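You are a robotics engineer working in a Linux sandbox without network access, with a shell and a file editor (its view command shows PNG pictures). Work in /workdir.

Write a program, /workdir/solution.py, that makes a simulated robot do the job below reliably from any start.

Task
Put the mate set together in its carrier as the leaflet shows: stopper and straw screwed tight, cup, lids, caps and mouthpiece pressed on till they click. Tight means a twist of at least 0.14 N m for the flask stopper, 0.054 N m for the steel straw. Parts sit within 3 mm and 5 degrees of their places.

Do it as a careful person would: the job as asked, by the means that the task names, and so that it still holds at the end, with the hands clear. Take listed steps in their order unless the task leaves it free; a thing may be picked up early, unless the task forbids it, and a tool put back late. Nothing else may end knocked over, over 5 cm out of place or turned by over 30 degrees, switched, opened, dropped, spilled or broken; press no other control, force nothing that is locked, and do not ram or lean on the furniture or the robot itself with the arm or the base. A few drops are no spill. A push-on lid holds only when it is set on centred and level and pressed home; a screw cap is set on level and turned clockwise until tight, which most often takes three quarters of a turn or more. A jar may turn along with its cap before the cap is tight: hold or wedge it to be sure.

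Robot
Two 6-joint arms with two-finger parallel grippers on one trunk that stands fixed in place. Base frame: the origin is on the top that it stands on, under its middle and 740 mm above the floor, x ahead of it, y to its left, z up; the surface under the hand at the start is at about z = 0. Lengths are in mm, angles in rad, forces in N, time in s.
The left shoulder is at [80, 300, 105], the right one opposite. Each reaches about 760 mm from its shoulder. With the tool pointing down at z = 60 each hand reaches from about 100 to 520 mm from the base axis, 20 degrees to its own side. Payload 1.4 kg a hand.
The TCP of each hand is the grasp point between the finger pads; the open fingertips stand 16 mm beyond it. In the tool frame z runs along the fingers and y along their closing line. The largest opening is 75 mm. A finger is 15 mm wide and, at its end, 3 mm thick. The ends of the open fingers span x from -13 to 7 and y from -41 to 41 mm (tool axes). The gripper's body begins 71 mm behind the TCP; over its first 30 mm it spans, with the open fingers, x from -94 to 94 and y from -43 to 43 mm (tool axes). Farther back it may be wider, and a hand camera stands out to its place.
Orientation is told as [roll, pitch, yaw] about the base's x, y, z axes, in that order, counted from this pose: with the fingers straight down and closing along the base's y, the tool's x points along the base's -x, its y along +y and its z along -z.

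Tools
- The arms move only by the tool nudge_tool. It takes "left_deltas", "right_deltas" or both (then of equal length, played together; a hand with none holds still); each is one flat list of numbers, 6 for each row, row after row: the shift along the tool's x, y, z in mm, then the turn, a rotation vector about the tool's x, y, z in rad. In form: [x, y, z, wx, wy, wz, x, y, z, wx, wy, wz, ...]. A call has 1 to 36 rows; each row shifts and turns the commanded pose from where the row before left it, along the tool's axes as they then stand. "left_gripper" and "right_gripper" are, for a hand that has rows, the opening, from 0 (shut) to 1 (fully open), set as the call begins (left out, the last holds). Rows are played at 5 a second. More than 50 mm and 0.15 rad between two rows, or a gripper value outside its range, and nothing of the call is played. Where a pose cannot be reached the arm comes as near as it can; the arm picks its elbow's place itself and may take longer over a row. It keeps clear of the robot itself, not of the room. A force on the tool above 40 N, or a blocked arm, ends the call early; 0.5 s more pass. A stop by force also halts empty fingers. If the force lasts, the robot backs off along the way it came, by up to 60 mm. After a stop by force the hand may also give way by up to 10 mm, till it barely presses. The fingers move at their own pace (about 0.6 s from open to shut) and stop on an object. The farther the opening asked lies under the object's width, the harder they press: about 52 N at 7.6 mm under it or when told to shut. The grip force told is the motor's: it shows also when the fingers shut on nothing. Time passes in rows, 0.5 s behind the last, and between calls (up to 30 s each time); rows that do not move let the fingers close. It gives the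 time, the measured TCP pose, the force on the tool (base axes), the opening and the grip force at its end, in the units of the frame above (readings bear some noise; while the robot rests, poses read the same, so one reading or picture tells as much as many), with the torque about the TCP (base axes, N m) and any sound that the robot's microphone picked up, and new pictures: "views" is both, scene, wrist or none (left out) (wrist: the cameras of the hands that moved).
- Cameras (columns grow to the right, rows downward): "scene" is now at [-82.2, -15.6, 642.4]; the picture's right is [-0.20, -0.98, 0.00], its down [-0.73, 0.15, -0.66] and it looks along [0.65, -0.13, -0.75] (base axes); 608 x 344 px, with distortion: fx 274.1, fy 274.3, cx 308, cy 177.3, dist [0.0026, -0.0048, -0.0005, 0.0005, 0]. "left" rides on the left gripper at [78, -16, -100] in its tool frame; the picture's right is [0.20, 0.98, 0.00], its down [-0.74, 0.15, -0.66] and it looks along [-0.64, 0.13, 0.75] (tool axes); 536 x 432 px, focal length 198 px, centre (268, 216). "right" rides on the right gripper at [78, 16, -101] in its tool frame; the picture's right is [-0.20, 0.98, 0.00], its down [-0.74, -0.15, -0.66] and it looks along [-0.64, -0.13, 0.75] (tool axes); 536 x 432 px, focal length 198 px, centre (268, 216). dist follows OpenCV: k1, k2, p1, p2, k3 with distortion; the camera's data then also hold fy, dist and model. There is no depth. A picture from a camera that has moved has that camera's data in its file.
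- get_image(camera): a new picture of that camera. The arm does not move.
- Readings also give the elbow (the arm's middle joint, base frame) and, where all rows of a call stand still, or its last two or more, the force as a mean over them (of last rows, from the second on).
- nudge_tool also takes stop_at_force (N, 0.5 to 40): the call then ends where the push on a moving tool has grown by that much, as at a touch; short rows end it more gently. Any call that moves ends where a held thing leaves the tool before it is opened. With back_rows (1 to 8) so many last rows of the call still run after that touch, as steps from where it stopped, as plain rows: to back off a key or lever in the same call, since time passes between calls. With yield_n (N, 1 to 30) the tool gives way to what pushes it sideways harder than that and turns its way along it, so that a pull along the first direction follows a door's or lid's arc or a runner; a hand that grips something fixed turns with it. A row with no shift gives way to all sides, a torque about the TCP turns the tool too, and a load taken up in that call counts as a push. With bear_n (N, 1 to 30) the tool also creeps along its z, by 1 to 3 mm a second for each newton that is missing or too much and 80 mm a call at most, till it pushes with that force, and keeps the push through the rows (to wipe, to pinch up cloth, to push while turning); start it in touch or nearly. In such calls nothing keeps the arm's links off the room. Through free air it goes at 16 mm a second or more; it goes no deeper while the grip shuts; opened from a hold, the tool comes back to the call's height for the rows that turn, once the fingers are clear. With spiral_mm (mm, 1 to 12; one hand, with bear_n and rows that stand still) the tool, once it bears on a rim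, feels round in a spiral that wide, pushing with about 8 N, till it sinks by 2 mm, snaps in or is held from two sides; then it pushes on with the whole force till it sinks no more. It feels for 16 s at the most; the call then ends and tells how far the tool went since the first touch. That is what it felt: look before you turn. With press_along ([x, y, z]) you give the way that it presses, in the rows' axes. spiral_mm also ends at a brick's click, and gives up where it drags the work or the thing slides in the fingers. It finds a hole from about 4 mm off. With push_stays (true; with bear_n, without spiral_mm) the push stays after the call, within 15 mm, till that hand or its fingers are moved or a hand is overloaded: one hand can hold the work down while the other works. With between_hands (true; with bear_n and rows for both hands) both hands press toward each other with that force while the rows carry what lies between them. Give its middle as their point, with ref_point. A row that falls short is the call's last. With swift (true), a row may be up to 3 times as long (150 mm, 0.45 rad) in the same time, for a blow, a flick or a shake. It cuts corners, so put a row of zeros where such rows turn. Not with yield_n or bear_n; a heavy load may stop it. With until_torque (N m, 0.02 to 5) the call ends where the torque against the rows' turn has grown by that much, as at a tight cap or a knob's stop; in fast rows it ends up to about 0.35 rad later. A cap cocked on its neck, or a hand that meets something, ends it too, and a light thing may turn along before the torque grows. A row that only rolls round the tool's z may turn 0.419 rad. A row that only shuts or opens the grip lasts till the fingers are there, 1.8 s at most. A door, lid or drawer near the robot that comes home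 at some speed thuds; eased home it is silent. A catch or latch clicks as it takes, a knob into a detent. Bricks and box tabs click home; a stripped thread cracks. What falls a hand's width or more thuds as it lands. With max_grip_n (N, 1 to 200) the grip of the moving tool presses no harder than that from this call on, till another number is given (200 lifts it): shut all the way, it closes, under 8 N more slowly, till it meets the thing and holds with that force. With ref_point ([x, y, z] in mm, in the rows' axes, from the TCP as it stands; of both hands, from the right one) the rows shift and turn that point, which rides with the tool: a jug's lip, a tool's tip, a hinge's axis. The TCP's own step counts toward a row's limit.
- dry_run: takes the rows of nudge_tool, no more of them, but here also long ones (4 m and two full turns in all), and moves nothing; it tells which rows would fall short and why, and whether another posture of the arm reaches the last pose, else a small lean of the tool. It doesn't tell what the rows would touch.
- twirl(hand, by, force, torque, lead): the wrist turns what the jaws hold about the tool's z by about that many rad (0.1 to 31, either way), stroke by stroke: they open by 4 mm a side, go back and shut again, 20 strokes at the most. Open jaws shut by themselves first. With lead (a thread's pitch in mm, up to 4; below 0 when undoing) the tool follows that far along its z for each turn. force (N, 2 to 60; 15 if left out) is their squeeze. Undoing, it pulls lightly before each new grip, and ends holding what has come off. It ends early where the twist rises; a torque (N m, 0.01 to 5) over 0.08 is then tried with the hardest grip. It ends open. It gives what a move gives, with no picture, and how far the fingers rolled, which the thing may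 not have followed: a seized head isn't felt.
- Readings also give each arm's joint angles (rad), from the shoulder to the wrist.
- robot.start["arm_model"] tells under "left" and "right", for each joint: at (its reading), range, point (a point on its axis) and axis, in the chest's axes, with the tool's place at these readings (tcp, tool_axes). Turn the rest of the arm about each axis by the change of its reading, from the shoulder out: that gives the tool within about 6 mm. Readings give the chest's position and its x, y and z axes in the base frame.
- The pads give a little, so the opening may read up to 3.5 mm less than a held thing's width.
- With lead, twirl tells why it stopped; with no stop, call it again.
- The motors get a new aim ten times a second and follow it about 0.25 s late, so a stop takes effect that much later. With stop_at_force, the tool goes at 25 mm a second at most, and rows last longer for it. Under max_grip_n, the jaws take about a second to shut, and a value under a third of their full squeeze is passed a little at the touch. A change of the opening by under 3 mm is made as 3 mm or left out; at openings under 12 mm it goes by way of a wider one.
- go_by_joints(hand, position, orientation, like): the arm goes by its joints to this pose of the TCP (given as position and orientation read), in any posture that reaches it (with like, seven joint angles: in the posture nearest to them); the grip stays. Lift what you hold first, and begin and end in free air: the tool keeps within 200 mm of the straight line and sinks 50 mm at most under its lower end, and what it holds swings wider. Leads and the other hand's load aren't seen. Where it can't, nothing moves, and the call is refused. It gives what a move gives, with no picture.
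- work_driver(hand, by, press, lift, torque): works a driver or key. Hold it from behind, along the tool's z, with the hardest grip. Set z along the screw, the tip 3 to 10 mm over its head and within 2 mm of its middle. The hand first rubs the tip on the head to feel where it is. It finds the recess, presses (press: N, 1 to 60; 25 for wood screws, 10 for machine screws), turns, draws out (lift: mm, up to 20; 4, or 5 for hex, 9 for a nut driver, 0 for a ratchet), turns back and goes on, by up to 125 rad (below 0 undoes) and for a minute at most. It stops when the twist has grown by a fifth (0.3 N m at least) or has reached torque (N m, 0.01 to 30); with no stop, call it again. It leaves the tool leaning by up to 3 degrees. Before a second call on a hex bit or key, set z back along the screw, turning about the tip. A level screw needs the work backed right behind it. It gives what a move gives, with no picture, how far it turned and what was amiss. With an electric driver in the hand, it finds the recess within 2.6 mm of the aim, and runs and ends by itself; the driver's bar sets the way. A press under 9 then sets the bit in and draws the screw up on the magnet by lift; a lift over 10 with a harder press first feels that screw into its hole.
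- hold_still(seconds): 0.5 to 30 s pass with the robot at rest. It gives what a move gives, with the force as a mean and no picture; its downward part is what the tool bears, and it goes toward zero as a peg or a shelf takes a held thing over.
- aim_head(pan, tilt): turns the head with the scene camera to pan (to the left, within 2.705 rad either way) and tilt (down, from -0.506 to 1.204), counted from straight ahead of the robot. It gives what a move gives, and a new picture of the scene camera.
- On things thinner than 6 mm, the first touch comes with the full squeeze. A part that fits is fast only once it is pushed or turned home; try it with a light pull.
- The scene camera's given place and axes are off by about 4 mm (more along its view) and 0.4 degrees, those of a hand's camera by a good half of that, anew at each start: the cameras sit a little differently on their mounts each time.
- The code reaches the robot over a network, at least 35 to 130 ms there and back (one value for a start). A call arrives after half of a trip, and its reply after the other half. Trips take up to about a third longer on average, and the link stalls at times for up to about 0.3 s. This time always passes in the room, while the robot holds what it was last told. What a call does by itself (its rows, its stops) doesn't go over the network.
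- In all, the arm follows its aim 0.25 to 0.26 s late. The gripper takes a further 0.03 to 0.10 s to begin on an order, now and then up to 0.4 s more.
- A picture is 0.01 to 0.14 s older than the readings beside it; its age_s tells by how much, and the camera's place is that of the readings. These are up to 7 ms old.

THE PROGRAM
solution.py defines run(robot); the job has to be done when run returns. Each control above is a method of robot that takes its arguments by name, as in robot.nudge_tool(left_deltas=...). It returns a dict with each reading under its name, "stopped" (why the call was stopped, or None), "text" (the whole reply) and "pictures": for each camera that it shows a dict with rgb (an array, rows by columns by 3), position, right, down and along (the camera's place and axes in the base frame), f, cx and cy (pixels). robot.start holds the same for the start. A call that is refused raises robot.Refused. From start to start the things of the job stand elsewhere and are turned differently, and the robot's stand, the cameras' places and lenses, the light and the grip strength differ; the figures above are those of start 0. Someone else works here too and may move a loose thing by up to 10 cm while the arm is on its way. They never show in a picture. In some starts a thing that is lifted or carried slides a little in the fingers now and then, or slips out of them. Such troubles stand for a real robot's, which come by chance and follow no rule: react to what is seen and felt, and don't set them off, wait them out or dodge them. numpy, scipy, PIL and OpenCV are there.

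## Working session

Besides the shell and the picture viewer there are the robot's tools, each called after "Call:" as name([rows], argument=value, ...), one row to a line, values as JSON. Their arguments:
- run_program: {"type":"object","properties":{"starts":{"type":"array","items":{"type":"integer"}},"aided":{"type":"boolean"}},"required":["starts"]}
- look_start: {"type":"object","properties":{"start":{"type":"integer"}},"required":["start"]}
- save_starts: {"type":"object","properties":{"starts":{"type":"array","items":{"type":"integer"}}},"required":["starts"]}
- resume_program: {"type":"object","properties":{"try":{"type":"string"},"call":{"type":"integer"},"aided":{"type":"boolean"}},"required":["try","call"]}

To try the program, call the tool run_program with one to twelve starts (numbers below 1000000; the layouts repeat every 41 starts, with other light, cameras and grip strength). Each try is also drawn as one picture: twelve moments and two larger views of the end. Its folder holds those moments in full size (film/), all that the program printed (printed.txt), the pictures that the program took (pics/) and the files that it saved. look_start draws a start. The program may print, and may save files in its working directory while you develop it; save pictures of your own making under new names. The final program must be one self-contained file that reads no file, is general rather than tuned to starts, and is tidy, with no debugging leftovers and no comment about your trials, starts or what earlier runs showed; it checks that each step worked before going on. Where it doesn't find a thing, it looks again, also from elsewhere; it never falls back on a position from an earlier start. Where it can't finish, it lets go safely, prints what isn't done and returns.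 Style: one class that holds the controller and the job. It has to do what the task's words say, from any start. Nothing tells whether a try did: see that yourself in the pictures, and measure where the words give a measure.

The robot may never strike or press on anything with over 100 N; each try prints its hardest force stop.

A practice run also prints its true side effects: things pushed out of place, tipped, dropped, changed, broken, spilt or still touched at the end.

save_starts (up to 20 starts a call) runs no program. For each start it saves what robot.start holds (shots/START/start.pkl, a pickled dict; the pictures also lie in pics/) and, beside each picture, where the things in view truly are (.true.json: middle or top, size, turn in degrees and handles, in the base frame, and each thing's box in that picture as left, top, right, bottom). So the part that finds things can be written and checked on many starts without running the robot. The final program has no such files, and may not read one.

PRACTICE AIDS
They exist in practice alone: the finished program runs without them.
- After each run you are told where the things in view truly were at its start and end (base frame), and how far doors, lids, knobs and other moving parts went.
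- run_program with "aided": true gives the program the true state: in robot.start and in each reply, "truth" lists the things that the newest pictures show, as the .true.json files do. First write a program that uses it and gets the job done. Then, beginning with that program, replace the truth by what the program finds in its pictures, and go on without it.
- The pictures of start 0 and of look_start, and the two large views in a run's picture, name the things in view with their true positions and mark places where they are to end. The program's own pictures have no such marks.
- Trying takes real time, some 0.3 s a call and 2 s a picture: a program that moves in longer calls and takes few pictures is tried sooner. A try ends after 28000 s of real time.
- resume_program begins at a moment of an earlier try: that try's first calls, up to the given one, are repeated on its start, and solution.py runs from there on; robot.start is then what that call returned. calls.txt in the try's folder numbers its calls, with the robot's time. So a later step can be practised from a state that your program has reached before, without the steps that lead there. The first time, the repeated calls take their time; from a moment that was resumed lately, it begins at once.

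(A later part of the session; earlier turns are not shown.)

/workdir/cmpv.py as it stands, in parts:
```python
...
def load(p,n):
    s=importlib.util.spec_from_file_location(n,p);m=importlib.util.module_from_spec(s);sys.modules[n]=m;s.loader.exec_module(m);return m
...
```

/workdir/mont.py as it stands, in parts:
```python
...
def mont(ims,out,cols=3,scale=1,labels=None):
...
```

```bash
cd /workdir && cat src/40_motion.py
```

```text
    # -------------------------------------------------------------------------------------------------------- moving

    def play(self, hand, rows, opening=None, **options):
        """Plays rows in as many calls as they need; tells whether all were played."""
        if opening is not None:
            options[hand + "_gripper"] = float(np.clip(opening / WIDEST, 0, 1))
        for first in range(0, len(rows), 36):
            options[hand + "_deltas"] = [float(v) for v in np.ravel(rows[first:first + 36])]
            reply = self.take_reading(self.robot.nudge_tool(**options))
            if reply["stopped"] or "out of reach" in reply["text"]:
                self.anchor(hand)
                return False
        return True

    def anchor(self, hand):
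        """Commands a hand to where it is, so that its command is known again."""
        self.aim[hand] = self.read_frame(hand)
        pose = {key: self.reading[f"{hand}_{key}"] for key in ("position", "orientation")}
        with contextlib.suppress(self.robot.Refused):
            self.take_reading(self.robot.go_by_joints(hand=hand, like=self.reading[f"{hand}_joint angles"], **pose))

    def command(self, hand, aims, stride=35.0, rest=1, **options):
        """Shifts the commanded frame through the aims; tells whether it got to the last one unstopped."""
        rows = []
        for aim in aims:
            step = np.linalg.inv(self.aim[hand]) @ aim
            turn = rotation_vector(step[:3, :3])
            count = int(max(np.linalg.norm(step[:3, 3]) / stride, np.linalg.norm(turn) / 0.14)) + 1
            rows += [np.r_[Rotation.from_rotvec(-turn * k / count).apply(step[:3, 3]), turn] / count
                     for k in range(count)]
            self.aim[hand] = aim
        return self.play(hand, rows + [np.zeros(6)] * rest, **options)

    def move(self, hand, t, push=0.0, **options):
        """Moves the tool straight to a true frame, where it is to push down so hard."""
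        return self.command(hand, [self.command_for(hand, t, push)], **options)

    def settle(self, hand, t, point=(0, 0, 0), within=0.6, tries=4):
        """Comes down to a true frame, always from one side, till a point of the tool is there; gives the miss."""
        goal = self.read_joints(hand, t)
        back = self.read_joints(hand, frame(11 * UP) @ t) - goal
        back = np.copysign(np.maximum(np.abs(back), BACKLASH), back + 1e-4)
        for attempt in range(tries):
            way = joint_angles(hand, self.command_for(hand, t)) + np.outer([1, 0.8, 0.45, 0.2, 0.06, 0], back)
            if not self.command(hand, link_frames(hand, way.clip(JOINT_LOW, JOINT_HIGH))[3], rest=2):
                raise RuntimeError(f"the {hand} hand was stopped short of its place")
            miss = (to_world(self.where(hand), point) - to_world(t, point)) * [1, 1, 0.5]
            if np.linalg.norm(miss) < within or attempt == tries - 1:
                return np.linalg.norm(miss)
            self.lag[hand] += np.clip(goal - self.joints[hand], -0.03, 0.03) * (0.7 if attempt else 1)

    def set_fingers(self, hand, opening, **options):
        self.play(hand, np.zeros((2, 6)), opening=opening, **options)

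    # ------------------------------------------------------------------------------------------------------ planning

    def balls(self, hand, q, opening, load=None):
        """Centres, radii and girths of the balls that cover an arm at the true joint angles q, its load last."""
        tool = hand_balls(hand, opening)
        girth = np.zeros(0)
        if load is not None:
            tool, girth = np.r_[tool, np.c_[load[:, :3], np.full(len(load), 4.0)]], load[:, 3]
        groups = ARM_BALLS + (tool,)
        centres = np.concatenate([group[:, :3] @ np.swapaxes(t[..., :3, :3], -1, -2) + t[..., None, :3, 3]
                                  for group, t in zip(groups, link_frames(hand, q))], -2)
        radii = np.concatenate([group[:, 3] for group in groups])
        return centres + self.unknowns((hand, "base")), radii, np.pad(girth, (len(radii) - len(girth), 0))

    def load_of(self, name, grip, level):
        """Level discs (x, y, z, radius), in the tool frame, that cover a thing at the frame grip in that frame.

        Small ones all over its side serve for a thing that is not kept level.
        """
        form = SHAPES[name]
        centres = np.linspace(3, form.height - 3, int(form.height / (12 if level else 20)) + 2)[:, None] * UP
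        if not level:
            centres = (centres[:, None] + (form.radius - 4) * CIRCLE[::2]).reshape(-1, 3)
        return np.c_[to_world(grip, centres), np.full(len(centres), form.radius - 3 if level else 2)]

    def present_load(self, hand):
        name = self.held(hand)
        if name is None:
            return None
        return self.load_of(name, np.linalg.inv(self.where(hand)) @ self.where(name), upright(self.where(name)))

    def arm_prisms(self, hand, t=None, opening=None, margin=8.0):
        """An arm as obstacles, where it is or with its tool at the frame t."""
        q = self.true_joints(hand, self.where(hand) if t is None else t)
        opening = self.opening[hand] if opening is None else opening
        centres, radii, girths = self.balls(hand, q, opening, self.present_load(hand))
        radii = radii + np.maximum(margin, 28 * (np.arange(len(radii)) < len(ARM_BALLS[0]) + len(ARM_BALLS[1])))
        return [prism(x, y, z + 0.85 * r, 0.9 * r + g, foot=z - 0.85 * r)
                for (x, y, z), r, g in zip(centres, radii, girths)]

    def thing_prisms(self, name, t=None):
        t, prisms = self.where(name) if t is None else t, []
        if not upright(t):
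            along = standing(0, 0, bearing_of(t[:3, 2]))
            low, high = np.percentile(to_local(along, outline_of(name, t)), [0, 100], axis=0)
            return [prism(*to_world(along, (low + high) / 2)[:2], high[2], 0, *(high - low)[:2] / 2, heading(along))]
        for x, y, _, _, length, width, radius, _, top in SHAPES[name].prisms:
            x, y, top = to_world(t, [x, y, top])
            prisms.append(prism(x, y, top, radius, length, width, heading(t)))
        return prisms

    def obstacles(self, hand=None, without=()):
        """The things that no hand holds and, for a given hand, the other arm."""
        prisms = [p for name, thing in self.things.items() if name not in without and thing.parent not in HANDS
                  for p in self.thing_prisms(name)]
        return prisms + (self.arm_prisms(OTHER[hand]) if hand else [])

    def room(self, hand, t, opening, prisms, load=None, enough=40.0):
        """The least gap between an arm with its tool at the frames t and all else; negative where out of reach.

        The gaps of fingers and load count in full, the others less the caution.  A joint near its end counts like a
        gap, and so does a wrist near the arm's own axis.
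        """
        q = self.true_joints(hand, t.reshape(-1, 4, 4))
        angles = np.array([q, q - self.joint_errors(hand, q)])
        slack = np.minimum(angles - JOINT_LOW, JOINT_HIGH - angles).min((0, 2))
        room = np.minimum(np.minimum(slack * 250 + 1, outreach(q) - 30) - self.caution, enough)
        alive = np.flatnonzero(room > 0)
        if len(alive):
            centres, radii, girths = self.balls(hand, q[alive], opening, load)
            first = sum(map(len, ARM_BALLS))
            bulky = girths == 0
            bulky[first:first + 2 * len(FINGER_BALLS)] = False
            radii = radii + self.caution * bulky
            gaps = np.where(bulky | (girths > 0), centres[..., 2] - radii, enough)
            gaps = np.minimum(gaps, prism_gaps(centres, radii, girths, prisms, enough))
            upper = len(ARM_BALLS[0])
            gaps[:, upper:] = np.minimum(gaps[:, upper:], prism_gaps(
                centres[:, upper:], radii[upper:], girths[upper:], FIXTURES, enough))
            own = np.linalg.norm(centres[:, first::2, None] - centres[:, None, :upper], axis=-1)
            own = (own - (radii + girths)[first::2, None] - radii[:upper]).min((1, 2))
            room[alive] = np.minimum.reduce([room[alive], gaps.min(1), own + self.caution])
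        return room.reshape(t.shape[:-2])

    def cramped(self, reason):
        """The error for a lack of room; the tries after it make do with less."""
        self.caution = 0.0
        return RuntimeError(reason)

    def route(self, hand, start, goal, opening, prisms, load, patience=900):
        """Corner poses of a way that keeps clear of everything, or None; a load keeps its tilt and stays low."""
        start, goal = np.array(start, float), np.array(goal, float)
        base, scale = arm_base(hand)[:2], np.array([1, 1, 1, 130, 150])
        outward = np.array([bearing_of(pose[:2] - base) for pose in (start, goal)])
        start[3], goal[3] = outward + wrapped([start[3], goal[3]] - outward)
        radius = np.mean([np.linalg.norm(pose[:2] - base) for pose in (start, goal)])
        bends = (start + goal) / 2, np.r_[base + radius * spin(2, outward.mean())[:2, 0], (start + goal)[2:] / 2]
        ends = self.room(hand, tool_frame([start, goal]), opening, prisms, load)
        if ends[1] < -2:
            return None

        def merit(way, pitch):
            marks = np.r_[0, np.cumsum(np.linalg.norm(np.diff(way, axis=0) * scale, axis=1) + 1e-6)]
            along = np.union1d(np.arange(0, marks[-1], pitch), marks)
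            poses = np.stack([np.interp(along, marks, column) for column in way.T], -1)
            wanted = np.minimum(np.minimum(ends[0] - 2 + 0.15 * along, ends[1] - 2 + 0.15 * (marks[-1] - along)), 30)
            short = wanted - self.room(hand, tool_frame(poses), opening, prisms, load)
            if np.any(short > np.maximum(0.7 * wanted, 1)):
                return -1000 - short.max()
            return -max(short.max(), 0) - 0.02 * marks[-1] - (0 if load is None else 0.05 * poses[:, 2].max())

        def lifted(pose, height, tilt):
            return np.r_[pose[:2], max(pose[2], height), pose[3], pose[4] if load is not None else max(pose[4], tilt)]

        ways = [np.array([start, *(lifted(pose, height, tilt) for pose in (start, bend, goal)), goal]) for bend in bends
                for height, tilt in ((0, 0), (90, 0), (130, 0.1), (170, 0.3), (210, 0.45), (250, 0.6), (290, 0.75))]
        ranked = sorted(((merit(way, 25), k) for k, way in enumerate(ways)), reverse=True)
        for turn in range(patience):
            if turn % 30 == 0 and ranked[0][0] > -1000 and (turn >= 60 or ranked[0][0] > -30):
                score, k = ranked.pop(0)
                if merit(ways[k], 7) > score - 6:
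                    return ways[k]
            way = ways[ranked[min(int(self.rng.exponential(2 + turn / 60)), len(ranked) - 1)][1]].copy()
            sway = np.array([70, 70, 45, 0.4, 0.2 * (load is None)]) * self.rng.choice([0.3, 1, 1.6])
            way[1:4] += self.rng.normal(size=(3, 5)) * sway * (self.rng.random((3, 1)) < 0.6)
            way[1:4, 2] = np.maximum(way[1:4, 2], min(start[2], goal[2]))
            ways.append(way)
            ranked = sorted(ranked + [(merit(way, 25), len(ways) - 1)], reverse=True)
        return None

    def passes(self, hand, goal):
        """Whether an empty hand readily finds a way to a pose."""
        return self.route(hand, pose_of(self.where(hand)), goal, WIDEST, self.obstacles(hand), None, 60) is not None

    def travel(self, hand, goal, opening=None):
        """Takes a hand to a pose by a clear way, and sets the fingers as it starts."""
        width = self.opening[hand] if opening is None else opening
        start, prisms, load = pose_of(self.where(hand)), self.obstacles(hand), self.present_load(hand)
        for _ in range(4):
            way = self.route(hand, start, goal, width, prisms, load)
            if way is not None:
                break
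        else:
            raise self.cramped(f"no clear way for the {hand} hand")
        stride = 22 if self.held(hand) else 36
        poses = []
        for a, b in zip(way[:-1], way[1:]):
            length = np.linalg.norm((b - a) * [1, 1, 1, 260, 260])
            if length > 1:
                share = np.linspace(0, 1, int(length / stride) + 3)[1:, None]
                poses += list(a + (b - a) * (0.5 * share + 0.5 * share ** 2 * (3 - 2 * share)))
        self.lag[hand] = np.zeros(6)
        aims = self.command_for(hand, tool_frame(poses or way[-1:]))
        if not self.command(hand, aims, stride=48, opening=opening):
            raise RuntimeError(f"the {hand} hand was stopped on its way")
        if np.abs(self.joints[hand] - joint_angles(hand, aims[-1])).max() > 0.06:
            self.anchor(hand)
            self.command(hand, aims[-1:])

    def raised(self, hand, pose, by):
        """A pose that is higher by so much, and tilted no more than the wrist needs there."""
        options = pose + np.array([[0, 0, by, 0, tilt] for tilt in np.arange(30) * 0.03])
        return options[np.argmax(self.room(hand, tool_frame(options), WIDEST, [], enough=3))]

    def rise(self, hand, by):
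        """Lifts an empty hand straight up."""
        pose = pose_of(self.where(hand))
        poses = [self.raised(hand, pose, z) for z in np.linspace(0, by, int(by / 13) + 2)[1:]]
        self.command(hand, self.command_for(hand, tool_frame(poses)))

    def park(self, hand):
        """Takes a hand to its own side, where it hides little and is out of the other's way."""
        if np.linalg.norm(self.where(hand)[:3, 3] - sided(hand, PARK)[:3]) > 50:
            self.travel(hand, sided(hand, PARK))

    def viewpoints(self, hand, target, prisms, near=140.0, far=260.0, low=0.15, high=1.0):
        """Poses from which a hand's camera sees the target clear of its own fingers, with its places there."""
        count = 6000
        bearing, dip = self.rng.uniform(-np.pi, np.pi, count), self.rng.uniform(low, high, count)
        sight = np.c_[np.cos(dip) * np.cos(bearing), np.cos(dip) * np.sin(bearing), -np.sin(dip)]
        lens = target - sight * self.rng.uniform(near, far, (count, 1))
        yaw, tilt = bearing + self.rng.uniform(-0.7, 0.7, count), self.rng.uniform(0, 1.4, count)
        poses = np.c_[np.zeros((count, 3)), yaw, tilt]
        camera = tool_frame(poses) @ MOUNTS[hand]
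        poses[:, :3] = lens - camera[:, :3, 3]
        seen = np.einsum("nij,ni->nj", camera[:, :3, :3], sight)
        column, row = seen[:, 0] / seen[:, 2], seen[:, 1] / seen[:, 2]
        good = (seen[:, 2] > 0) & (np.abs(column) < 0.7) & (row > -0.7) & (row < -0.4) & (poses[:, 2] > 50)
        poses, lens = poses[good], lens[good]
        good = self.room(hand, tool_frame(poses), WIDEST, prisms, enough=20) >= 15
        return poses[good], lens[good]
```

```bash
cd /workdir && cat src/30_state.py && cat src/22_parts.py
```

```text
class MateSetJob:
    """The controller and the job."""

    def __init__(self, robot):
        self.robot = robot
        self.rng = np.random.default_rng(0)
        self.mean, self.cov, self.slots = np.zeros(0), np.zeros((0, 0)), {}
        self.things, self.sounds, self.views, self.way_back = {}, set(), [], None
        self.missed, self.strayed, self.fallen = set(), set(), set()
        self.left, self.fastened, self.reason, self.caution = list(PARTS), set(), None, CAUTION
        self.pinch = {name: part.pinch for name, part in PARTS.items()}
        self.joints, self.opening, self.aim, self.mounts = {}, {}, {}, {}
        self.lag = {hand: np.zeros(6) for hand in HANDS}
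        for hand in HANDS:
            self.add_unknowns((hand, "offset"), np.array([1.3, 1.2, 1.5, 2.0, 1.0, 2.5]) * DEG)
            self.add_unknowns((hand, "sag"), np.array([0, 0.25, 0.5, 0.6, 0.2, 0]) * DEG)
            self.add_unknowns((hand, "play"), PLAY)
            self.add_unknowns((hand, "base"), [7, 7, 7])
            self.add_unknowns((hand, "camera"), [1.7, 1.7, 2.9] + [0.18 * DEG] * 3)
        self.add_unknowns(("scene", "camera"), [4, 4, 7] + [0.45 * DEG] * 3)
        self.take_reading(robot.start)
        for hand in HANDS:
            self.aim[hand] = self.read_frame(hand)

    # ------------------------------------------------------------------------------------------------- the estimate

    def add_unknowns(self, key, spread):
        """Gives the filter unknowns with mean zero and this spread, in place of earlier ones under the same key."""
        if key not in self.slots:
            self.slots[key] = slice(len(self.mean), len(self.mean) + len(spread))
            self.mean, self.cov = np.pad(self.mean, (0, len(spread))), np.pad(self.cov, (0, len(spread)))
        slot = self.slots[key]
        self.mean[slot] = self.cov[slot, :] = self.cov[:, slot] = 0
        self.loosen(key, spread)

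    def loosen(self, key, spread):
        """Adds a spread, or a covariance, to that of some unknowns."""
        slot = self.slots[key]
        self.cov[slot, slot] += spread if np.ndim(spread) == 2 else np.diag(np.square(spread))

    def loosen_stack(self, name):
        """Allows for the part at the bottom of a stack having shifted or leaned; with the straw on, it leans far."""
        while name in PARTS and name in self.things and self.things[name].parent != "carrier":
            name = self.things[name].parent
        if name in PARTS and name in self.things:
            lean = 0.008 if name != "filter" else 0.05 if "straw" in self.fastened else 0.02
            self.loosen(name, [0.5, 0.5, 0.3, lean, lean, 0])

    def slip_spread(self, name, slide, swing):
        """The covariance of a held part that may have slid and swung between the pads by about so much."""
        closing = self.where(self.things[name].parent)[:3, 1] @ self.where(name)[:3, :3]
        along, lever = np.outer(closing, closing), np.eye(6)
        lever[:3, 3:] = np.cross(np.eye(3), self.pinch[name].point)
        return lever @ block_diag(min(slide, SHAPES[name].height / 6) ** 2 * (np.eye(3) - 0.9 * along),
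                                  swing ** 2 * (along + 0.05 * np.eye(3))) @ lever.T

    def unknowns(self, key, state=None):
        return (self.mean if state is None else state)[..., self.slots[key]]

    def put(self, name, t, spread, parent=None):
        """Records that a thing is at the frame t and moves with the parent, a hand or another thing."""
        self.things[name] = SimpleNamespace(parent=parent, local=np.linalg.inv(self.where(parent)) @ t)
        self.add_unknowns(name, spread)
        self.missed.discard(name)
        self.fallen.discard(name)

    def lost(self, name):
        return name not in self.things or name in self.missed | self.fallen

    def where(self, name, state=None):
        """The true frame of a hand or a thing."""
        if name is None:
            return np.eye(4)
        if name in HANDS:
            q = self.joints[name]
            t = link_frames(name, q + self.joint_errors(name, q, state))[3]
            t[..., :3, 3] += self.unknowns((name, "base"), state)
            return t
        thing = self.things[name]
        return self.where(thing.parent, state) @ thing.local @ displaced(self.unknowns(name, state))

    def joint_errors(self, hand, q, state=None):
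        offset, sag, play = (self.unknowns((hand, key), state) for key in ("offset", "sag", "play"))
        return offset + play + sag * gravity_loads(q)

    def true_joints(self, hand, t):
        return joint_angles(hand, frame(-self.unknowns((hand, "base"))) @ t)

    def read_joints(self, hand, t):
        """The joint angles that read when the tool is truly at the frames t."""
        q = self.true_joints(hand, t)
        return q - self.joint_errors(hand, q - self.joint_errors(hand, q))

    def command_for(self, hand, t, push=0.0):
        """The frames to command so that the tool truly comes to the frames t, and pushes down there."""
        q, load = self.read_joints(hand, t), self.held(hand)
        q = q + self.lag[hand] + (push - (PARTS[load].weight if load else 0)) * deflections(hand, q)
        return link_frames(hand, q.clip(JOINT_LOW + 0.006, JOINT_HIGH - 0.006))[3]

    def strength(self, hand, t):
        """How hard a hand can push down at the frames t before the command of a joint is out of its range."""
        q = self.read_joints(hand, t)
        rates = deflections(hand, q)
        return np.min((np.where(rates > 0, JOINT_HIGH - q, q - JOINT_LOW) - 0.02) / (np.abs(rates) + 1e-9), -1)

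    def family(self, name):
        """A thing and all that moves with it."""
        return [name] + [member for child, thing in self.things.items() if thing.parent == name
                         for member in self.family(child)]

    def held(self, hand):
        return next((name for name, thing in self.things.items() if thing.parent == hand), None)

    def read_frame(self, hand):
        axes = Rotation.from_euler("xyz", self.reading[hand + "_orientation"]).as_matrix() @ FINGERS_DOWN
        return frame(self.reading[hand + "_position"], axes)

    def take_reading(self, reply):
        """Takes in a reply; the play of a joint is forgotten as the joint moves."""
        self.reading = reply
        self.sounds.update(re.findall("[a-z]+", reply.get("heard") or ""))
        for hand in HANDS:
            q = joint_angles(hand, self.read_frame(hand))
            kept = np.exp(-np.abs(q - self.joints.get(hand, q)).max() / 0.25)
            slot = self.slots[hand, "play"]
            self.mean[slot] *= kept
            self.cov[slot, :] *= kept
            self.cov[:, slot] *= kept
            self.loosen((hand, "play"), PLAY * np.sqrt(1 - kept ** 2))
            self.joints[hand], self.opening[hand] = q, reply[hand + "_opening"]
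        return reply



def pinch_at(height, width, skew=0.0, give=6.0):
    """A grip round a point of a part's axis, square or askew; the fingers close to the width, or by the give less."""
    return SimpleNamespace(point=height * UP, width=width, skew=skew, give=give)


def odd_pinches(name):
    """Pairs of a doubt and a grip that is good enough to carry a part that lies."""
    form, found = SHAPES[name], []
    side = np.r_[np.linspace(form.profile[:-1], form.profile[1:], 30).reshape(-1, 2),
                 np.c_[np.hypot(*form.edges[:, :2].T), form.edges[:, 2]]]
    for share in (0.3, 0.5, 0.7, 0.9):
        for skew in np.arange(8) * np.pi / 8:
            across, along = ((np.r_[side, side * [-1, 1]] - [0, share * form.height]) @ spin(2, skew)[:2, :2]).T
            span = np.r_[across[np.abs(along) < 8], 0]
            width = 2 * np.abs(span).max()
            if width - 8 < np.ptp(span) and 6 < width < WIDEST - 6:
                found.append((abs(np.sin(2 * skew)) + 2 * abs(share - 0.5),
                              pinch_at(share * form.height, width, skew, width - 4)))
    return found


def part(base, height, depth, grip, squeeze, tilt, fit="loose", rest=0.0, twist=0.0, pitch=0.0, x=0.0, weight=0.0):
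    """A part sits on its base at the height, after entering by the depth; unfastened, it rests higher.

    It is pinched at (height, width), best with the hand at this tilt.  A screwed one is tight at the twist.
    """
    return SimpleNamespace(base=base, seat=frame([x, 0, height]), depth=depth, pinch=pinch_at(*grip), squeeze=squeeze,
                           tilt=tilt, fit=fit, rest=rest, twist=twist, pitch=pitch, weight=weight)


def resting_place(base, seat, depth=0.0):
    return SimpleNamespace(base=base, seat=seat, depth=depth, rest=0.0)


def pinching(pinch, t, yaw, tilt):
    """The poses, at these yaws and tilts, that have the fingertips at the point of a pinch on a part at the frame t."""
    poses = np.stack(np.broadcast_arrays(*to_world(t, pinch.point), yaw, tilt), -1)
    poses[..., 2] = np.maximum(poses[..., 2], 8)
    poses[..., :3] -= PINCH * tool_frame(poses)[..., :3, 2]
    return poses


def pocketed(x, grip, squeeze, tilt, weight):
    return part("carrier", FLOOR, DECK - FLOOR, grip, squeeze, tilt, x=x, weight=weight)


def fallen(stuff, middle, leans=(90, 180)):
    """A fallen part shows a stuff round this height on its axis, and it rests at one of these leans, in degrees."""
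    return SimpleNamespace(stuff=stuff, middle=middle, leans=np.multiply(leans, DEG))


def slipped(doubt, slide, swing, drop=0.0, turn=0.0):
    """A guess at how a held part has slipped: down by a share of its height over the pads, and round their axis.

    It may be off by about the slide and the swing, and it must fit the pictures better by the doubt to be believed.
    """
    return SimpleNamespace(doubt=doubt, slide=slide, swing=swing, drop=drop, turn=turn)


def outline_of(name, t):
    return to_world(t, SHAPES[name].edges[:, :3])


def leaning(name, lean):
    """The frame of a part that touches the table and leans toward x, with its middle over the origin."""
    t = frame(axes=spin(1, lean)) @ frame(-FALLEN[name].middle * UP)
    return frame(-outline_of(name, t)[:, 2].min() * UP) @ t


def upright(t):
    return t[2, 2] > 0.95


def lying(t):
    return abs(t[2, 2]) < 0.95


def pairings(picks, places, slack):
    """For rows of holds: the merits of going from each to each, and the lean by which the part then is off."""
    miss = wrapped(picks[:, 6, None] - places[:, 6])
    miss = np.sign(miss) * np.maximum(np.abs(miss) - 0.051, 0)
    return np.where(np.abs(miss) <= slack, np.minimum(picks[:, 5, None], places[:, 5]) - 15 * np.abs(miss), -99), miss


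FLOOR = 14.0
PARTS = {
    "sugar tin": pocketed(POCKETS["sugar tin"][0], (60, 44), 30, 0.3, 0.7),
    "yerba tin": pocketed(POCKETS["yerba tin"][0], (77, 54), 30, 0.35, 1.0),
    "flask": pocketed(POCKETS["flask"][0], (127, 57.6), 60, 0.6, 1.8),
    "filter": pocketed(SLOT, (45.5, 13.9), 25, 0.3, 0.0),
    "mate cup": pocketed(POCKETS["mate cup"][0], (49, 56.5), 40, 0.3, 1.0),
    "straw": part("filter", 44.2, 7.4, (75, 14.4), 35, 0.1, "screw", 3.4, 0.054, 1.1),
    "stopper": part("flask", 171.2, 13.5, (23.5, 37.4), 35, 0.5, "screw", 9.0, 0.14, 3.0),
    "yellow lid": part("sugar tin", 71.4, 6.2, (16.3, 44), 45, 0.2, "push", 1.0),
    "green lid": part("yerba tin", 93.3, 6.2, (16.3, 53.8), 45, 0.2, "push", 1.0),
    "steel cup": part("flask", 157.0, 27.7, (34, 58), 40, 0.5, "push", 1.0),
    "mouthpiece": part("straw", 114.8, 12.7, (11, 13.5), 35, 0.4, "push", 9.0),
    "yellow cap": part("yellow lid", 29.0, 11.2, (10.8, 22), 35, 0.2, "push", 1.0),
    "green cap": part("green lid", 29.0, 11.2, (10.8, 26.7), 35, 0.2, "push", 1.0)}
FALLEN = {
    "sugar tin": fallen("yellow", 20), "yerba tin": fallen("green", 25), "flask": fallen("red", 45, [90]),
    "filter": fallen("speck", 26, [86]), "mate cup": fallen("olive", 38, [84, 180]), "straw": fallen("brass", 78, [90]),
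    "stopper": fallen("black", 17, [76, 90, 180]), "steel cup": fallen("speck", 26),
    "yellow lid": fallen("yellow", 17, [123, 90, 180]), "green lid": fallen("green", 17, [128, 90, 180]),
    "mouthpiece": fallen("blue", 12), "yellow cap": fallen("yellow", 8), "green cap": fallen("green", 8)}
STEPS = (("sugar tin", "yerba tin", "flask"), ("filter", "mate cup"), ("straw", "stopper"), ("yellow lid", "green lid"),
         ("steel cup",), ("mouthpiece", "yellow cap", "green cap"))
TILTS, ALL_TILTS, SWINGS = np.arange(0, 1.35, 0.1), np.arange(-1, 1.45, 0.1), np.arange(-1.8, 1.81, 0.2)
SLIPS = [slipped(0.0, 0.6, 0.008), slipped(0.08, 3, 0.012), slipped(0.16, 3, 0.08), slipped(0.18, 12, 0.012),
         slipped(0.28, 12, 0.2),
         *(slipped(0.32, 8, 0.18, drop, turn) for turn in (0, 0.35, -0.35, 0.7, -0.7) for drop in (0.9, 0.45, 0))]
FIRMEST, PINCH, LIFT, CAUTION = 36.0, 11.0, 40.0, 6.0
```

```bash
cd /workdir && ls runs/048_start433 | head; sed -n '676,696p' runs/048_start433/calls.txt | cut -c1-260; cat runs/048_start433/printed.txt | head -20; cat rp.py | head -40; cat mont.py | head -30
```

```text
calls.txt
film
film.png
pics
printed.txt
solution.py
676 1551.0 s nudge_tool
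677 1553.3 s aim_head
678 1561.0 s nudge_tool
679 1563.8 s nudge_tool
680 1564.6 s nudge_tool
681 1567.3 s nudge_tool
682 1569.6 s nudge_tool
683 1570.4 s nudge_tool
684 1573.1 s nudge_tool
685 1574.8 s nudge_tool
686 1575.6 s nudge_tool
687 1578.3 s nudge_tool
688 1579.2 s nudge_tool
689 1581.4 s nudge_tool
690 1583.0 s nudge_tool
691 1583.9 s nudge_tool
692 1590.1 s nudge_tool
693 1591.0 s nudge_tool
694 1593.6 s nudge_tool
695 1595.9 s nudge_tool
696 1598.1 s nudge_tool
Setback: the mate cup is not where it was.
Setback: the steel cup does not go into its place.
Setback: the left hand was stopped short of its place.
Setback: the steel cup is not to be found.
Setback: the steel cup is not to be found.
Setback: the steel cup is not to be found.
Setback: the steel cup is not to be found.
Setback: the steel cup is not to be found.
Setback: the steel cup is not to be found.
Setback: the steel cup is not to be found.
Not done: steel cup, mouthpiece, yellow cap, green cap (the steel cup is not to be found).
import sys,re,glob
d=sorted(glob.glob('runs/%s*'%sys.argv[1]))[0];a,b=int(sys.argv[2]),int(sys.argv[3]);H=sys.argv[4:] or ['left','right']
for l in open(d+'/replies.txt'):
    n=int(l.split()[0])
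    if a<=n<=b:
        head,rest=l.split(' | ',1);kv=rest.strip().split(' ; ')
        o=[head.replace('nudge_tool ','').replace('_deltas','').replace("'",'').replace('_gripper','G')]
        for x in kv:
            for h in H:
                for k,s in(('_position','p'),('_orientation','o'),('_ft_force','F'),('_opening','op'),('_joint angles','q')):
                    if x.startswith(h+k) and (h in head or len(H)==1): o.append(s+x[len(h+k):].replace(', ',' '))
            if not x.startswith(('left_','right_','t ','stopped None','stops so')): o.append(x[:160])
        print(' '.join(o))
import sys,numpy as np,cv2
def mont(ims,out,cols=3,scale=1,labels=None):
    ims=[cv2.resize(i,None,fx=scale,fy=scale,interpolation=cv2.INTER_CUBIC if scale>1 else cv2.INTER_AREA) if scale!=1 else i.copy() for i in ims]
    h=max(i.shape[0] for i in ims);w=max(i.shape[1] for i in ims);rows=-(-len(ims)//cols)
    W=np.zeros((rows*h,cols*w,3),np.uint8)
    for k,i in enumerate(ims):
        i=np.ascontiguousarray(i)
        if labels: cv2.putText(i,str(labels[k]),(4,16),0,0.55,(0,255,255),2)
        W[k//cols*h:k//cols*h+i.shape[0],k%cols*w:k%cols*w+i.shape[1]]=i
    cv2.imwrite(out,W[...,::-1])
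```

```bash
cd /workdir && ls runs/048_start433/pics | grep -E '^(72[6-9]|73[0-9]|74[0-9])_.*png' | tr '\n' ' '; python - <<'E'
import cv2,json,numpy as np
from mont import mont
d='runs/048_start433/pics/'
fs=['728_scene','731_left','734_left','737_left','742_left','744_left']
import os
fs=[f for f in fs if os.path.exists(d+f+'.png')]
mont([cv2.imread(d+f+'.png')[...,::-1] for f in fs],'/tmp/m.png',3,1,fs)
for f in fs:
    j=json.load(open(d+f+'.json')); print(f,{k:np.round(v,2).tolist() for k,v in j.items() if k in('position','along','right')})
E
```

```text
727_left.png 727_right.png 728_scene.png 731_left.png 734_left.png 737_left.png 739_left.png 742_left.png 744_left.png 749_left.png 728_scene {'position': [-85.2, -14.5, 637.9], 'right': [-0.19, -0.98, 0.0], 'along': [0.61, -0.12, -0.78]}
731_left {'position': [266.8, -10.2, 94.5], 'right': [0.76, 0.64, -0.13], 'along': [0.63, -0.77, -0.11]}
734_left {'position': [271.4, -10.0, 87.4], 'right': [0.74, 0.65, -0.14], 'along': [0.65, -0.76, -0.1]}
737_left {'position': [270.9, -9.2, 61.1], 'right': [0.74, 0.66, -0.14], 'along': [0.65, -0.75, -0.1]}
742_left {'position': [269.2, -6.2, 85.4], 'right': [0.74, 0.66, -0.14], 'along': [0.65, -0.75, -0.12]}
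744_left {'position': [168.3, -55.2, 274.2], 'right': [0.91, 0.42, -0.09], 'along': [0.41, -0.91, -0.1]}
```

View /tmp/m.png

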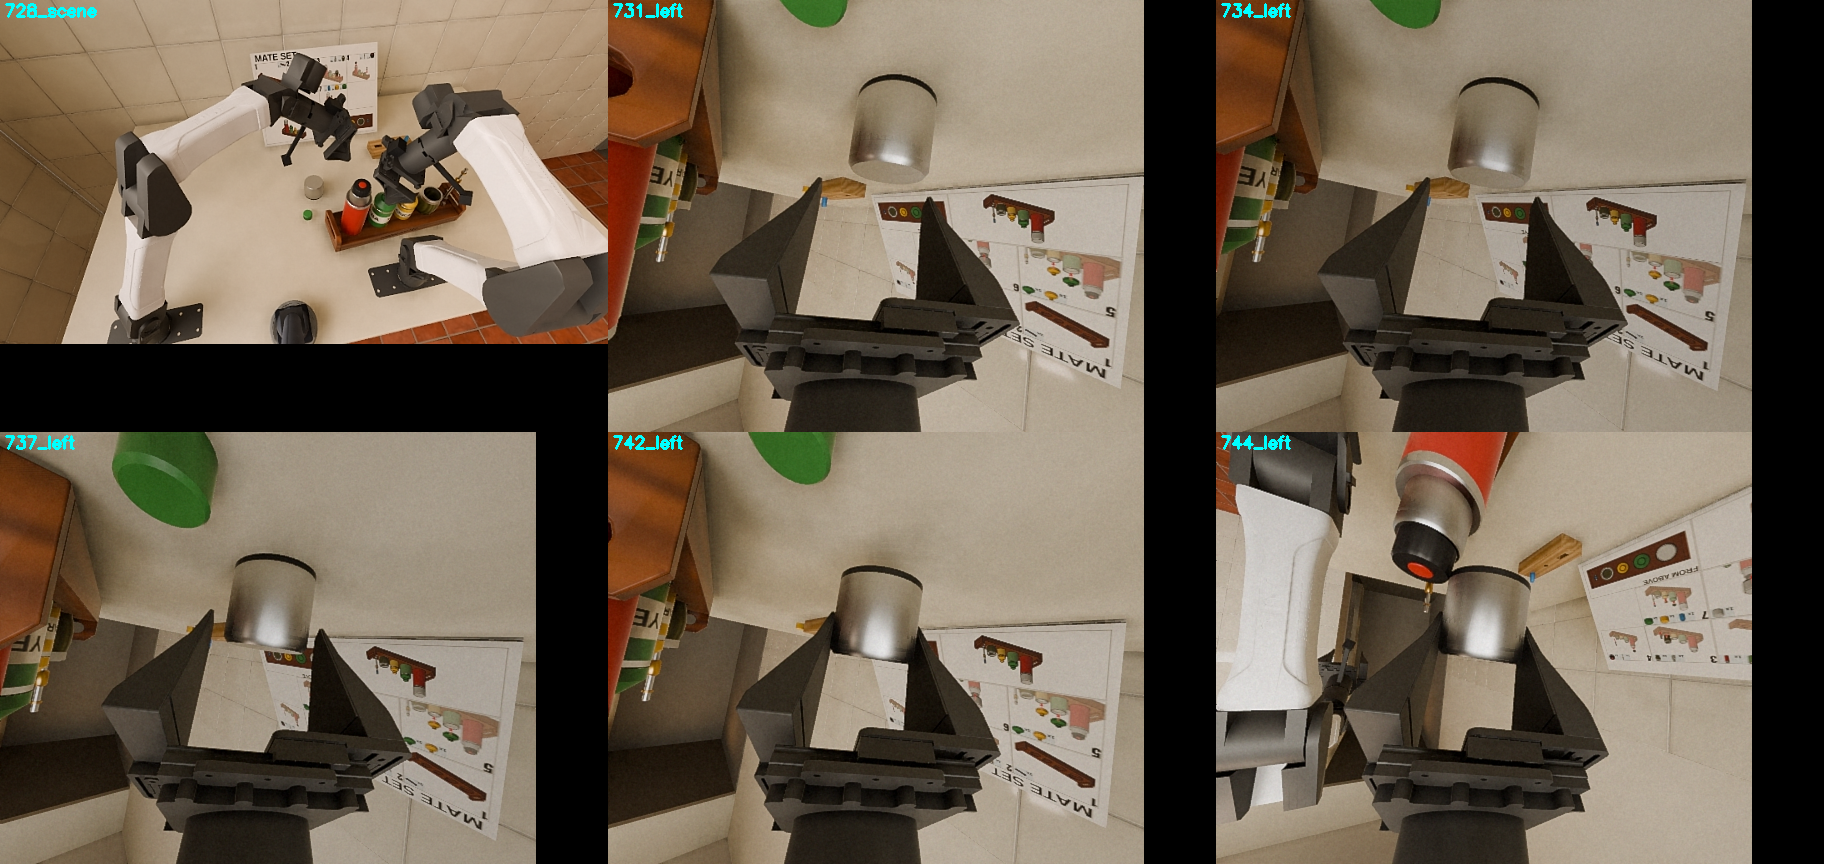

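```bash
cd /workdir && cat src/55_plans.py
```

```text
    # --------------------------------------------------------------------------------------------- choosing the grips

    def grasp_poses(self, hand, name, t, tilts=TILTS):
        """Poses, by tilt and by yaw, that grip a part at the frame t; the fingers close across a part that lies."""
        pinch = self.pinch[name]
        if lying(t):
            yaws = bearing_of(t[:3, 2]) + pinch.skew + np.array([0, np.pi])
        else:
            yaws = bearing_of(t[:3, 3] - arm_base(hand)) + SWINGS
        return pinching(pinch, t, yaws, tilts[:, None])

    def spread_for(self, name):
        """The opening with which the fingers come to a part and leave it."""
        return min(self.pinch[name].width + 16, WIDEST)

    def top_over_pinch(self, name, t):
        return outline_of(name, t)[:, 2].max() - to_world(t, self.pinch[name].point)[2]

    def lift_of(self, name, t=None):
        """How far the open fingers rise from their grip on a part, here or at the frame t, till they clear its top."""
        return max(self.top_over_pinch(name, self.where(name) if t is None else t) + 21, 35)

    def parked_obstacles(self, hand, without):
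        """What is in a hand's way while the other arm is parked."""
        return self.obstacles(without=without) + self.arm_prisms(OTHER[hand], tool_frame(sided(OTHER[hand], PARK)))

    def room_over(self, hand, name, t, poses, prisms):
        """For grasp poses by tilt and by yaw: the room over the part, with the hand tilted up to three steps more."""
        over = tool_frame(poses + [0, 0, self.lift_of(name, t) + 3, 0, 0])
        room = self.room(hand, over, self.spread_for(name), prisms, enough=14)
        return np.max([room[np.minimum(np.arange(len(room)) + more, len(room) - 1)] - 2 * more for more in range(4)], 0)

    def entry_of(self, name, goal):
        """The height over its goal at which a part is clear of all that stands on the goal's base."""
        return goal.depth + 14 + 16 * (name == "steel cup" and goal.depth > 0)

    def grasp_merits(self, hand, name, t, seated=False, firmness=0.25, tilts=TILTS):
        """Grasp poses and their merits: the room that they leave, there and lifted, their ease, view and strength."""
        poses, part = self.grasp_poses(hand, name, t, tilts), PARTS[name]
        prisms = np.array(self.parked_obstacles(hand, [name, part.base if seated else name]))
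        prisms[prisms[:, 8] < outline_of(name, t)[:, 2].min() + 2, 8] -= 7
        room = np.min([self.room(hand, tool_frame(poses + [0, 0, z, 0, 0]), self.spread_for(name), prisms, enough=14)
                       for z in (0, self.entry_of(name, part) + 5 if seated else LIFT)]
                      + [self.room_over(hand, name, t, poses, prisms)], 0)
        swings = wrapped(poses[..., 3] - bearing_of(t[:3, 3] - arm_base(hand)))
        ease = -4 * np.abs(poses[..., 4] - part.tilt) - 1.2 * np.abs(swings - 0.7 * (seated and part.fit == "screw"))
        lenses = (tool_frame(poses + [0, 0, self.lift_of(name, t) / 2, 0, 0]) @ MOUNTS[hand])[..., None, :3, 3]
        sight = lenses + (to_world(t, self.pinch[name].point) - lenses) * np.linspace(0.1, 0.9, 7)[:, None]
        ease -= 7 * (prism_gaps(sight, 0, 0, prisms, 1).min(-1) < 0)
        if seated and part.fit == "push":
            ease -= firmness * (FIRMEST - self.strength(hand, tool_frame(poses)).clip(0, FIRMEST))
        return poses, np.where(room > 3, room + np.maximum(ease, -50), -99)

    def best_grip(self, name):
        """The hand and the pose that best grip a part on its seat and bear on it."""
        options = []
        for hand in HANDS:
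            poses, merits = self.grasp_merits(hand, name, self.where(name), seated=True, firmness=1.3)
            options.append((merits.max(), hand, poses.reshape(-1, 5)[np.argmax(merits)]))
        merit, hand, pose = best_of(options)
        if merit < -50:
            raise self.cramped(f"no room to grip the {name}")
        return hand, pose

    def legs(self, hand, name, start, spot=None):
        """The ways in which a hand can take a part from the frame start to its seat or to a spot, the best first."""
        part, seated = PARTS[name], spot is None
        picks, first = self.grasp_merits(hand, name, start)
        if first.max() < -50:
            return []
        end = self.where(part.base) @ part.seat if seated else spot
        places, second = self.grasp_merits(hand, name, end, seated)
        merits = first[:, :, None] + second[:, None, :] + 2 * np.minimum(first[:, :, None], second[:, None, :])
        if name == "filter" and seated:
            turn = places[:, None, :, 3] - picks[:, :, None, 3] - heading(end) + heading(start)
            merits[np.abs(wrapped(turn, np.pi)) > 0.11] = -999
        legs = []
        for tilt, table in enumerate(merits):
            a, b = np.unravel_index(np.argmax(table), table.shape)
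            if table[a, b] > -50:
                goal = part if seated else resting_place(None, spot)
                legs.append(SimpleNamespace(merit=table[a, b] / 4, hand=hand, pick=picks[tilt, a],
                                            place=places[tilt, b], goal=goal))
        return sorted(legs, key=lambda leg: -leg.merit)

    def passable(self, name, leg):
        """Whether there is a clear way for a leg's load."""
        load = self.load_of(name, np.linalg.inv(tool_frame(leg.pick)) @ self.where(name), upright(self.where(name)))
        start, goal = leg.pick + [0, 0, LIFT, 0, 0], leg.place + [0, 0, self.entry_of(name, leg.goal), 0, 0]
        prisms = self.parked_obstacles(leg.hand, [name])
        return self.route(leg.hand, start, goal, self.pinch[name].width, prisms, load, 200) is not None

    def free_spots(self, name):
        """Frames of some roomy places on the table for a part, apart from each other."""
        spots = np.array([[x, y, 5] for x in range(140, 520, 30) for y in range(-360, 361, 30)], float)
        gaps = prism_gaps(spots, SHAPES[name].radius, 0, self.obstacles(without=[name]) + FIXTURES, 70)
        order = np.argsort(0.1 * np.linalg.norm(spots - [300, 0, 0], axis=1) - gaps)
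        chosen = []
        for spot in spots[order][gaps[order] > 20]:
            if len(chosen) < 12 and all(np.linalg.norm(spot - other) > 55 for other in chosen):
                chosen.append(spot)
        yaws = np.arange(0, np.pi, 0.8) if name == "filter" else [0]
        return [standing(*spot[:2], yaw) for spot in chosen for yaw in yaws]

    def ways_down(self, hand, name):
        """Legs by which a hand can stand the part that it holds on the table."""
        tilt, legs = np.argmin(np.abs(TILTS - pose_of(np.linalg.inv(self.where(name)) @ self.where(hand))[4])), []
        for spot in self.free_spots(name):
            poses, merits = (table[tilt] for table in self.grasp_merits(hand, name, spot))
            if merits.max() > -50:
                legs.append(SimpleNamespace(hand=hand, place=poses[np.argmax(merits)], goal=resting_place(None, spot)))
        return legs

    def plan(self, name):
        """The next leg of a part's way to its seat: straight there, or to a free spot from which it gets there."""
        if not upright(self.where(name)):
            return self.righting(name) or self.dislodging(name)
        legs = [leg for hand in HANDS for leg in self.legs(hand, name, self.where(name))]
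        direct = next((leg for leg in sorted(legs, key=lambda leg: -leg.merit)[:6] if self.passable(name, leg)), None)
        if direct and (direct.merit > 5 or name in STORED):
            return direct
        return self.relay(name, self, direct.merit + 5 if direct else -50) or direct

    def relay(self, name, later, least=-50):
        """A leg, of more than the least merit, to a free spot from which a part gets to its seat in the later scene."""
        relays = []
        for spot in self.free_spots(name) if name != "straw" else []:
            onward = max((leg.merit for hand in HANDS for leg in later.legs(hand, name, spot)), default=-99)
            relays += [(min(leg.merit, onward) + 0.1 * (leg.merit + onward), leg) for hand in HANDS if onward > -50
                       for leg in self.legs(hand, name, self.where(name), spot)[:2]]
        relays = sorted(relays, key=lambda pair: -pair[0])[:12]
        return next((leg for merit, leg in relays if merit > least and self.passable(name, leg)), None)

    def holds(self, hand, name, frames, seated=False):
        """Rows of pose, merit, the tilt that the hand would have with the part upright, and the number of the frame."""
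        rows = []
        for number, t in enumerate(frames):
            poses, merits = self.grasp_merits(hand, name, t, seated, tilts=ALL_TILTS)
            lean = np.arctan2(t[0, 2] * np.cos(poses[..., 3]) + t[1, 2] * np.sin(poses[..., 3]), t[2, 2])
            rows += list(np.dstack([poses, merits, poses[..., 4] + lean, np.full(merits.shape, number)])[merits > -50])
        return np.reshape(rows, (-1, 8))

    def resting_frames(self, name, lean):
        """Frames at which a part can rest on the table with this lean."""
        yaws = np.arange(0, 2 * np.pi, np.pi / 8) if 0 < lean < 3 else [0]
        spots = self.free_spots(name)[::4 if name == "filter" else 1][:8]
        frames = [standing(*spot[:2, 3], yaw) @ leaning(name, lean) for spot in spots for yaw in yaws]
        prisms = self.obstacles(without=[name]) + FIXTURES
        return [t for t in frames if prism_gaps(outline_of(name, t), 0, 0, prisms, 20).min() > 15]

    def righting(self, name):
        """The next leg for a fallen part: onto its foot, or else to where it can be taken for the leg after.

        The straw cannot stand, so it goes to its seat.
        """
        form, later = SHAPES[name], None
        tipping = np.arctan2(form.edges[form.edges[:, 2] < 0.5, 0].max(), form.height / 2)
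        picks = {hand: self.holds(hand, name, [self.where(name)]) for hand in HANDS}
        postures = [(0, max(0.9 * tipping - 0.1, 0)), (FALLEN[name].leans[0], 0.15), (np.pi, 0)]
        for lean, slack in postures[:2] if lying(self.where(name)) else postures:
            seated = name == "straw" and not lean
            frames = [self.seat_of(PARTS[name])] if seated else self.resting_frames(name, lean)
            places = {hand: self.holds(hand, name, frames, seated) for hand in HANDS}
            onward, options = np.full(len(frames), -99.0), []
            for hand in HANDS if later else ():
                np.maximum.at(onward, places[hand][:, 7].astype(int),
                              pairings(places[hand], later[0][hand], later[1])[0].max(1, initial=-99))
            for hand, rows in places.items():
                if later:
                    rows[:, 5] = np.minimum(rows[:, 5], onward[rows[:, 7].astype(int)]) + 0.01 * rows[:, 5]
                merits, miss = pairings(picks[hand], rows, slack)
                options += [(merits[a, b], hand, picks[hand][a], rows[b], miss[a, b])
                            for a, b in np.argwhere(merits > -50)]
            for merit, hand, pick, place, miss in sorted(options, key=lambda option: -option[0])[:40:4]:
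                seat = self.leaned_seat(name, place, place[6] - place[4] + miss)
                goal = PARTS[name] if seated else resting_place(None, seat)
                leg = SimpleNamespace(merit=merit, hand=hand, pick=pick[:5], place=place[:5], goal=goal)
                if self.passable(name, leg):
                    return leg
            later = places, slack
        return None

    def dislodging(self, name):
        """A leg that takes a part from where it lies too cramped for its proper grip, and lays it down in the open."""
        t, options = self.where(name), []
        for doubt, pinch in odd_pinches(name) if lying(t) else ():
            self.pinch[name] = pinch
            for hand in HANDS:
                options += [(row[5] - 5 * doubt, hand, pinch, row[:5]) for row in self.holds(hand, name, [t])]
        seats = self.resting_frames(name, np.arccos(t[2, 2])) if options else []
        for _, hand, pinch, pick in sorted(options, key=lambda option: -option[0])[:18:3]:
            self.pinch[name] = pinch
            end, legs = int(np.cos(pick[3] - bearing_of(t[:3, 2]) - pinch.skew) < 0), []
            for seat in seats:
                poses, merits = self.grasp_merits(hand, name, seat, tilts=pick[4:])
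                legs.append(SimpleNamespace(merit=merits[0, end], hand=hand, pick=pick, place=poses[0, end],
                                            goal=resting_place(None, seat)))
            for leg in sorted(legs, key=lambda leg: -leg.merit)[:2]:
                if leg.merit > -50 and self.passable(name, leg):
                    return leg
        return None

    def leaned_seat(self, name, pose, lean):
        """The frame of a part that touches the table under the fingertips at a pose, and leans toward its yaw."""
        t = standing(0, 0, pose[3]) @ leaning(name, lean)
        return frame((to_world(tool_frame(pose[:5]), PINCH * UP) - to_world(t, self.pinch[name].point)) * [1, 1, 0]) @ t

    def foreseen(self, name):
        """A copy of the job as it will stand when a part's turn has come."""
        later = copy.copy(self)
        for key in ("things", "slots", "pinch", "missed", "fallen", "mean", "cov"):
            setattr(later, key, copy.copy(getattr(self, key)))
        for earlier in self.left[:self.left.index(name)]:
            later.put(earlier, self.place_of(earlier), np.zeros(6), PARTS[earlier].base)
        return later

    def sweep(self, hand, name, prisms, push=10):
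        """The best stroke by which a hand that can push so hard turns a part, and a pose at which to come and go."""
        poses, part, opening = self.grasp_poses(hand, name, self.where(name)), PARTS[name], self.spread_for(name)
        low, high, over = (self.room(hand, tool_frame(poses + [0, 0, z, 0, 0]), opening, prisms, enough=10) > 3
                           for z in (-part.rest, 14, self.lift_of(name) + 3))
        low &= self.strength(hand, tool_frame(poses)) > push
        best = SimpleNamespace(merit=-99, hand=hand, start=None, entry=None, turn=0, hold=None, push=push)
        for tilt, row in enumerate(poses):
            run, extra = 0, np.where(over[tilt:tilt + 4].any(0), over[tilt:tilt + 4].argmax(0), 999)
            for last, flag in enumerate(low[tilt] & high[tilt]):
                run = min(run + 1, 11) * flag
                turn, entry = (run - 1) * 0.2, min(range(last, last - run, -1), key=lambda k: extra[k], default=last)
                merit = (min(turn, 1.6) + 0.2 * turn - 1.5 * abs(TILTS[tilt] - part.tilt)
                         - 0.1 * abs(SWINGS[last] - turn / 2) - 0.1 * extra[entry] + 0.14 * (push - 10))
                if run > 2 and merit > best.merit:
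                    best.merit, best.start, best.entry, best.turn = merit, row[last], row[entry], turn
        return best

    def held_sweeps(self, hand, name):
        """Strokes by which a hand can turn a part while the other one holds the part's base from the side."""
        base, holder = PARTS[name].base, OTHER[hand]
        t, prisms = self.where(base), self.obstacles(without=self.family(base))
        outward = bearing_of(t[:3, 3] - arm_base(holder))
        poses = np.array([[*to_world(t, [0, 0, height]), outward + yaw, tilt]
                          for height in (95, 115, 135) for tilt in np.arange(0.9, 1.75, 0.15) for yaw in SWINGS])
        room = np.min([self.room(holder, tool_frame(poses) @ frame(-back * UP), WIDEST, prisms, enough=12)
                       for back in (0, 25, 55)], 0)
        sweeps = []
        for k in self.rng.permutation(np.flatnonzero(room > 4))[:50]:
            sweep = self.sweep(hand, name, prisms + self.arm_prisms(holder, tool_frame(poses[k]), WIDEST))
            sweep.hold, sweep.merit = poses[k], sweep.merit + 5 + room[k] / 20
            sweeps.append(sweep)
        return sweeps

    def best_sweep(self, name):
        """The best stroke for turning a part of those to which the hands find a way."""
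        base = PARTS[name].base
        sweeps = [self.sweep(hand, name, self.parked_obstacles(hand, [name, base]), push)
                  for hand in HANDS for push in ((10, 16, 20, 24) if base == "flask" else (10,))]
        sweeps += [sweep for hand in HANDS if base == "flask" for sweep in self.held_sweeps(hand, name)]
        for sweep in sorted((sweep for sweep in sweeps if sweep.turn), key=lambda sweep: -sweep.merit):
            hand, holder = sweep.hand, OTHER[sweep.hand]
            ways = [(hand, self.raised(hand, sweep.entry, self.lift_of(name) + 3), self.spread_for(name),
                     self.parked_obstacles(hand, []))]
            if sweep.hold is not None:
                ways.append((holder, pose_of(tool_frame(sweep.hold) @ frame(-55 * UP)), WIDEST,
                             self.obstacles() + self.arm_prisms(hand, tool_frame(sweep.entry), self.spread_for(name))))
            if all(self.route(mover, sided(mover, PARK), *way, None, 200) is not None for mover, *way in ways):
                return sweep
        raise self.cramped(f"no room to turn the {name}")
```

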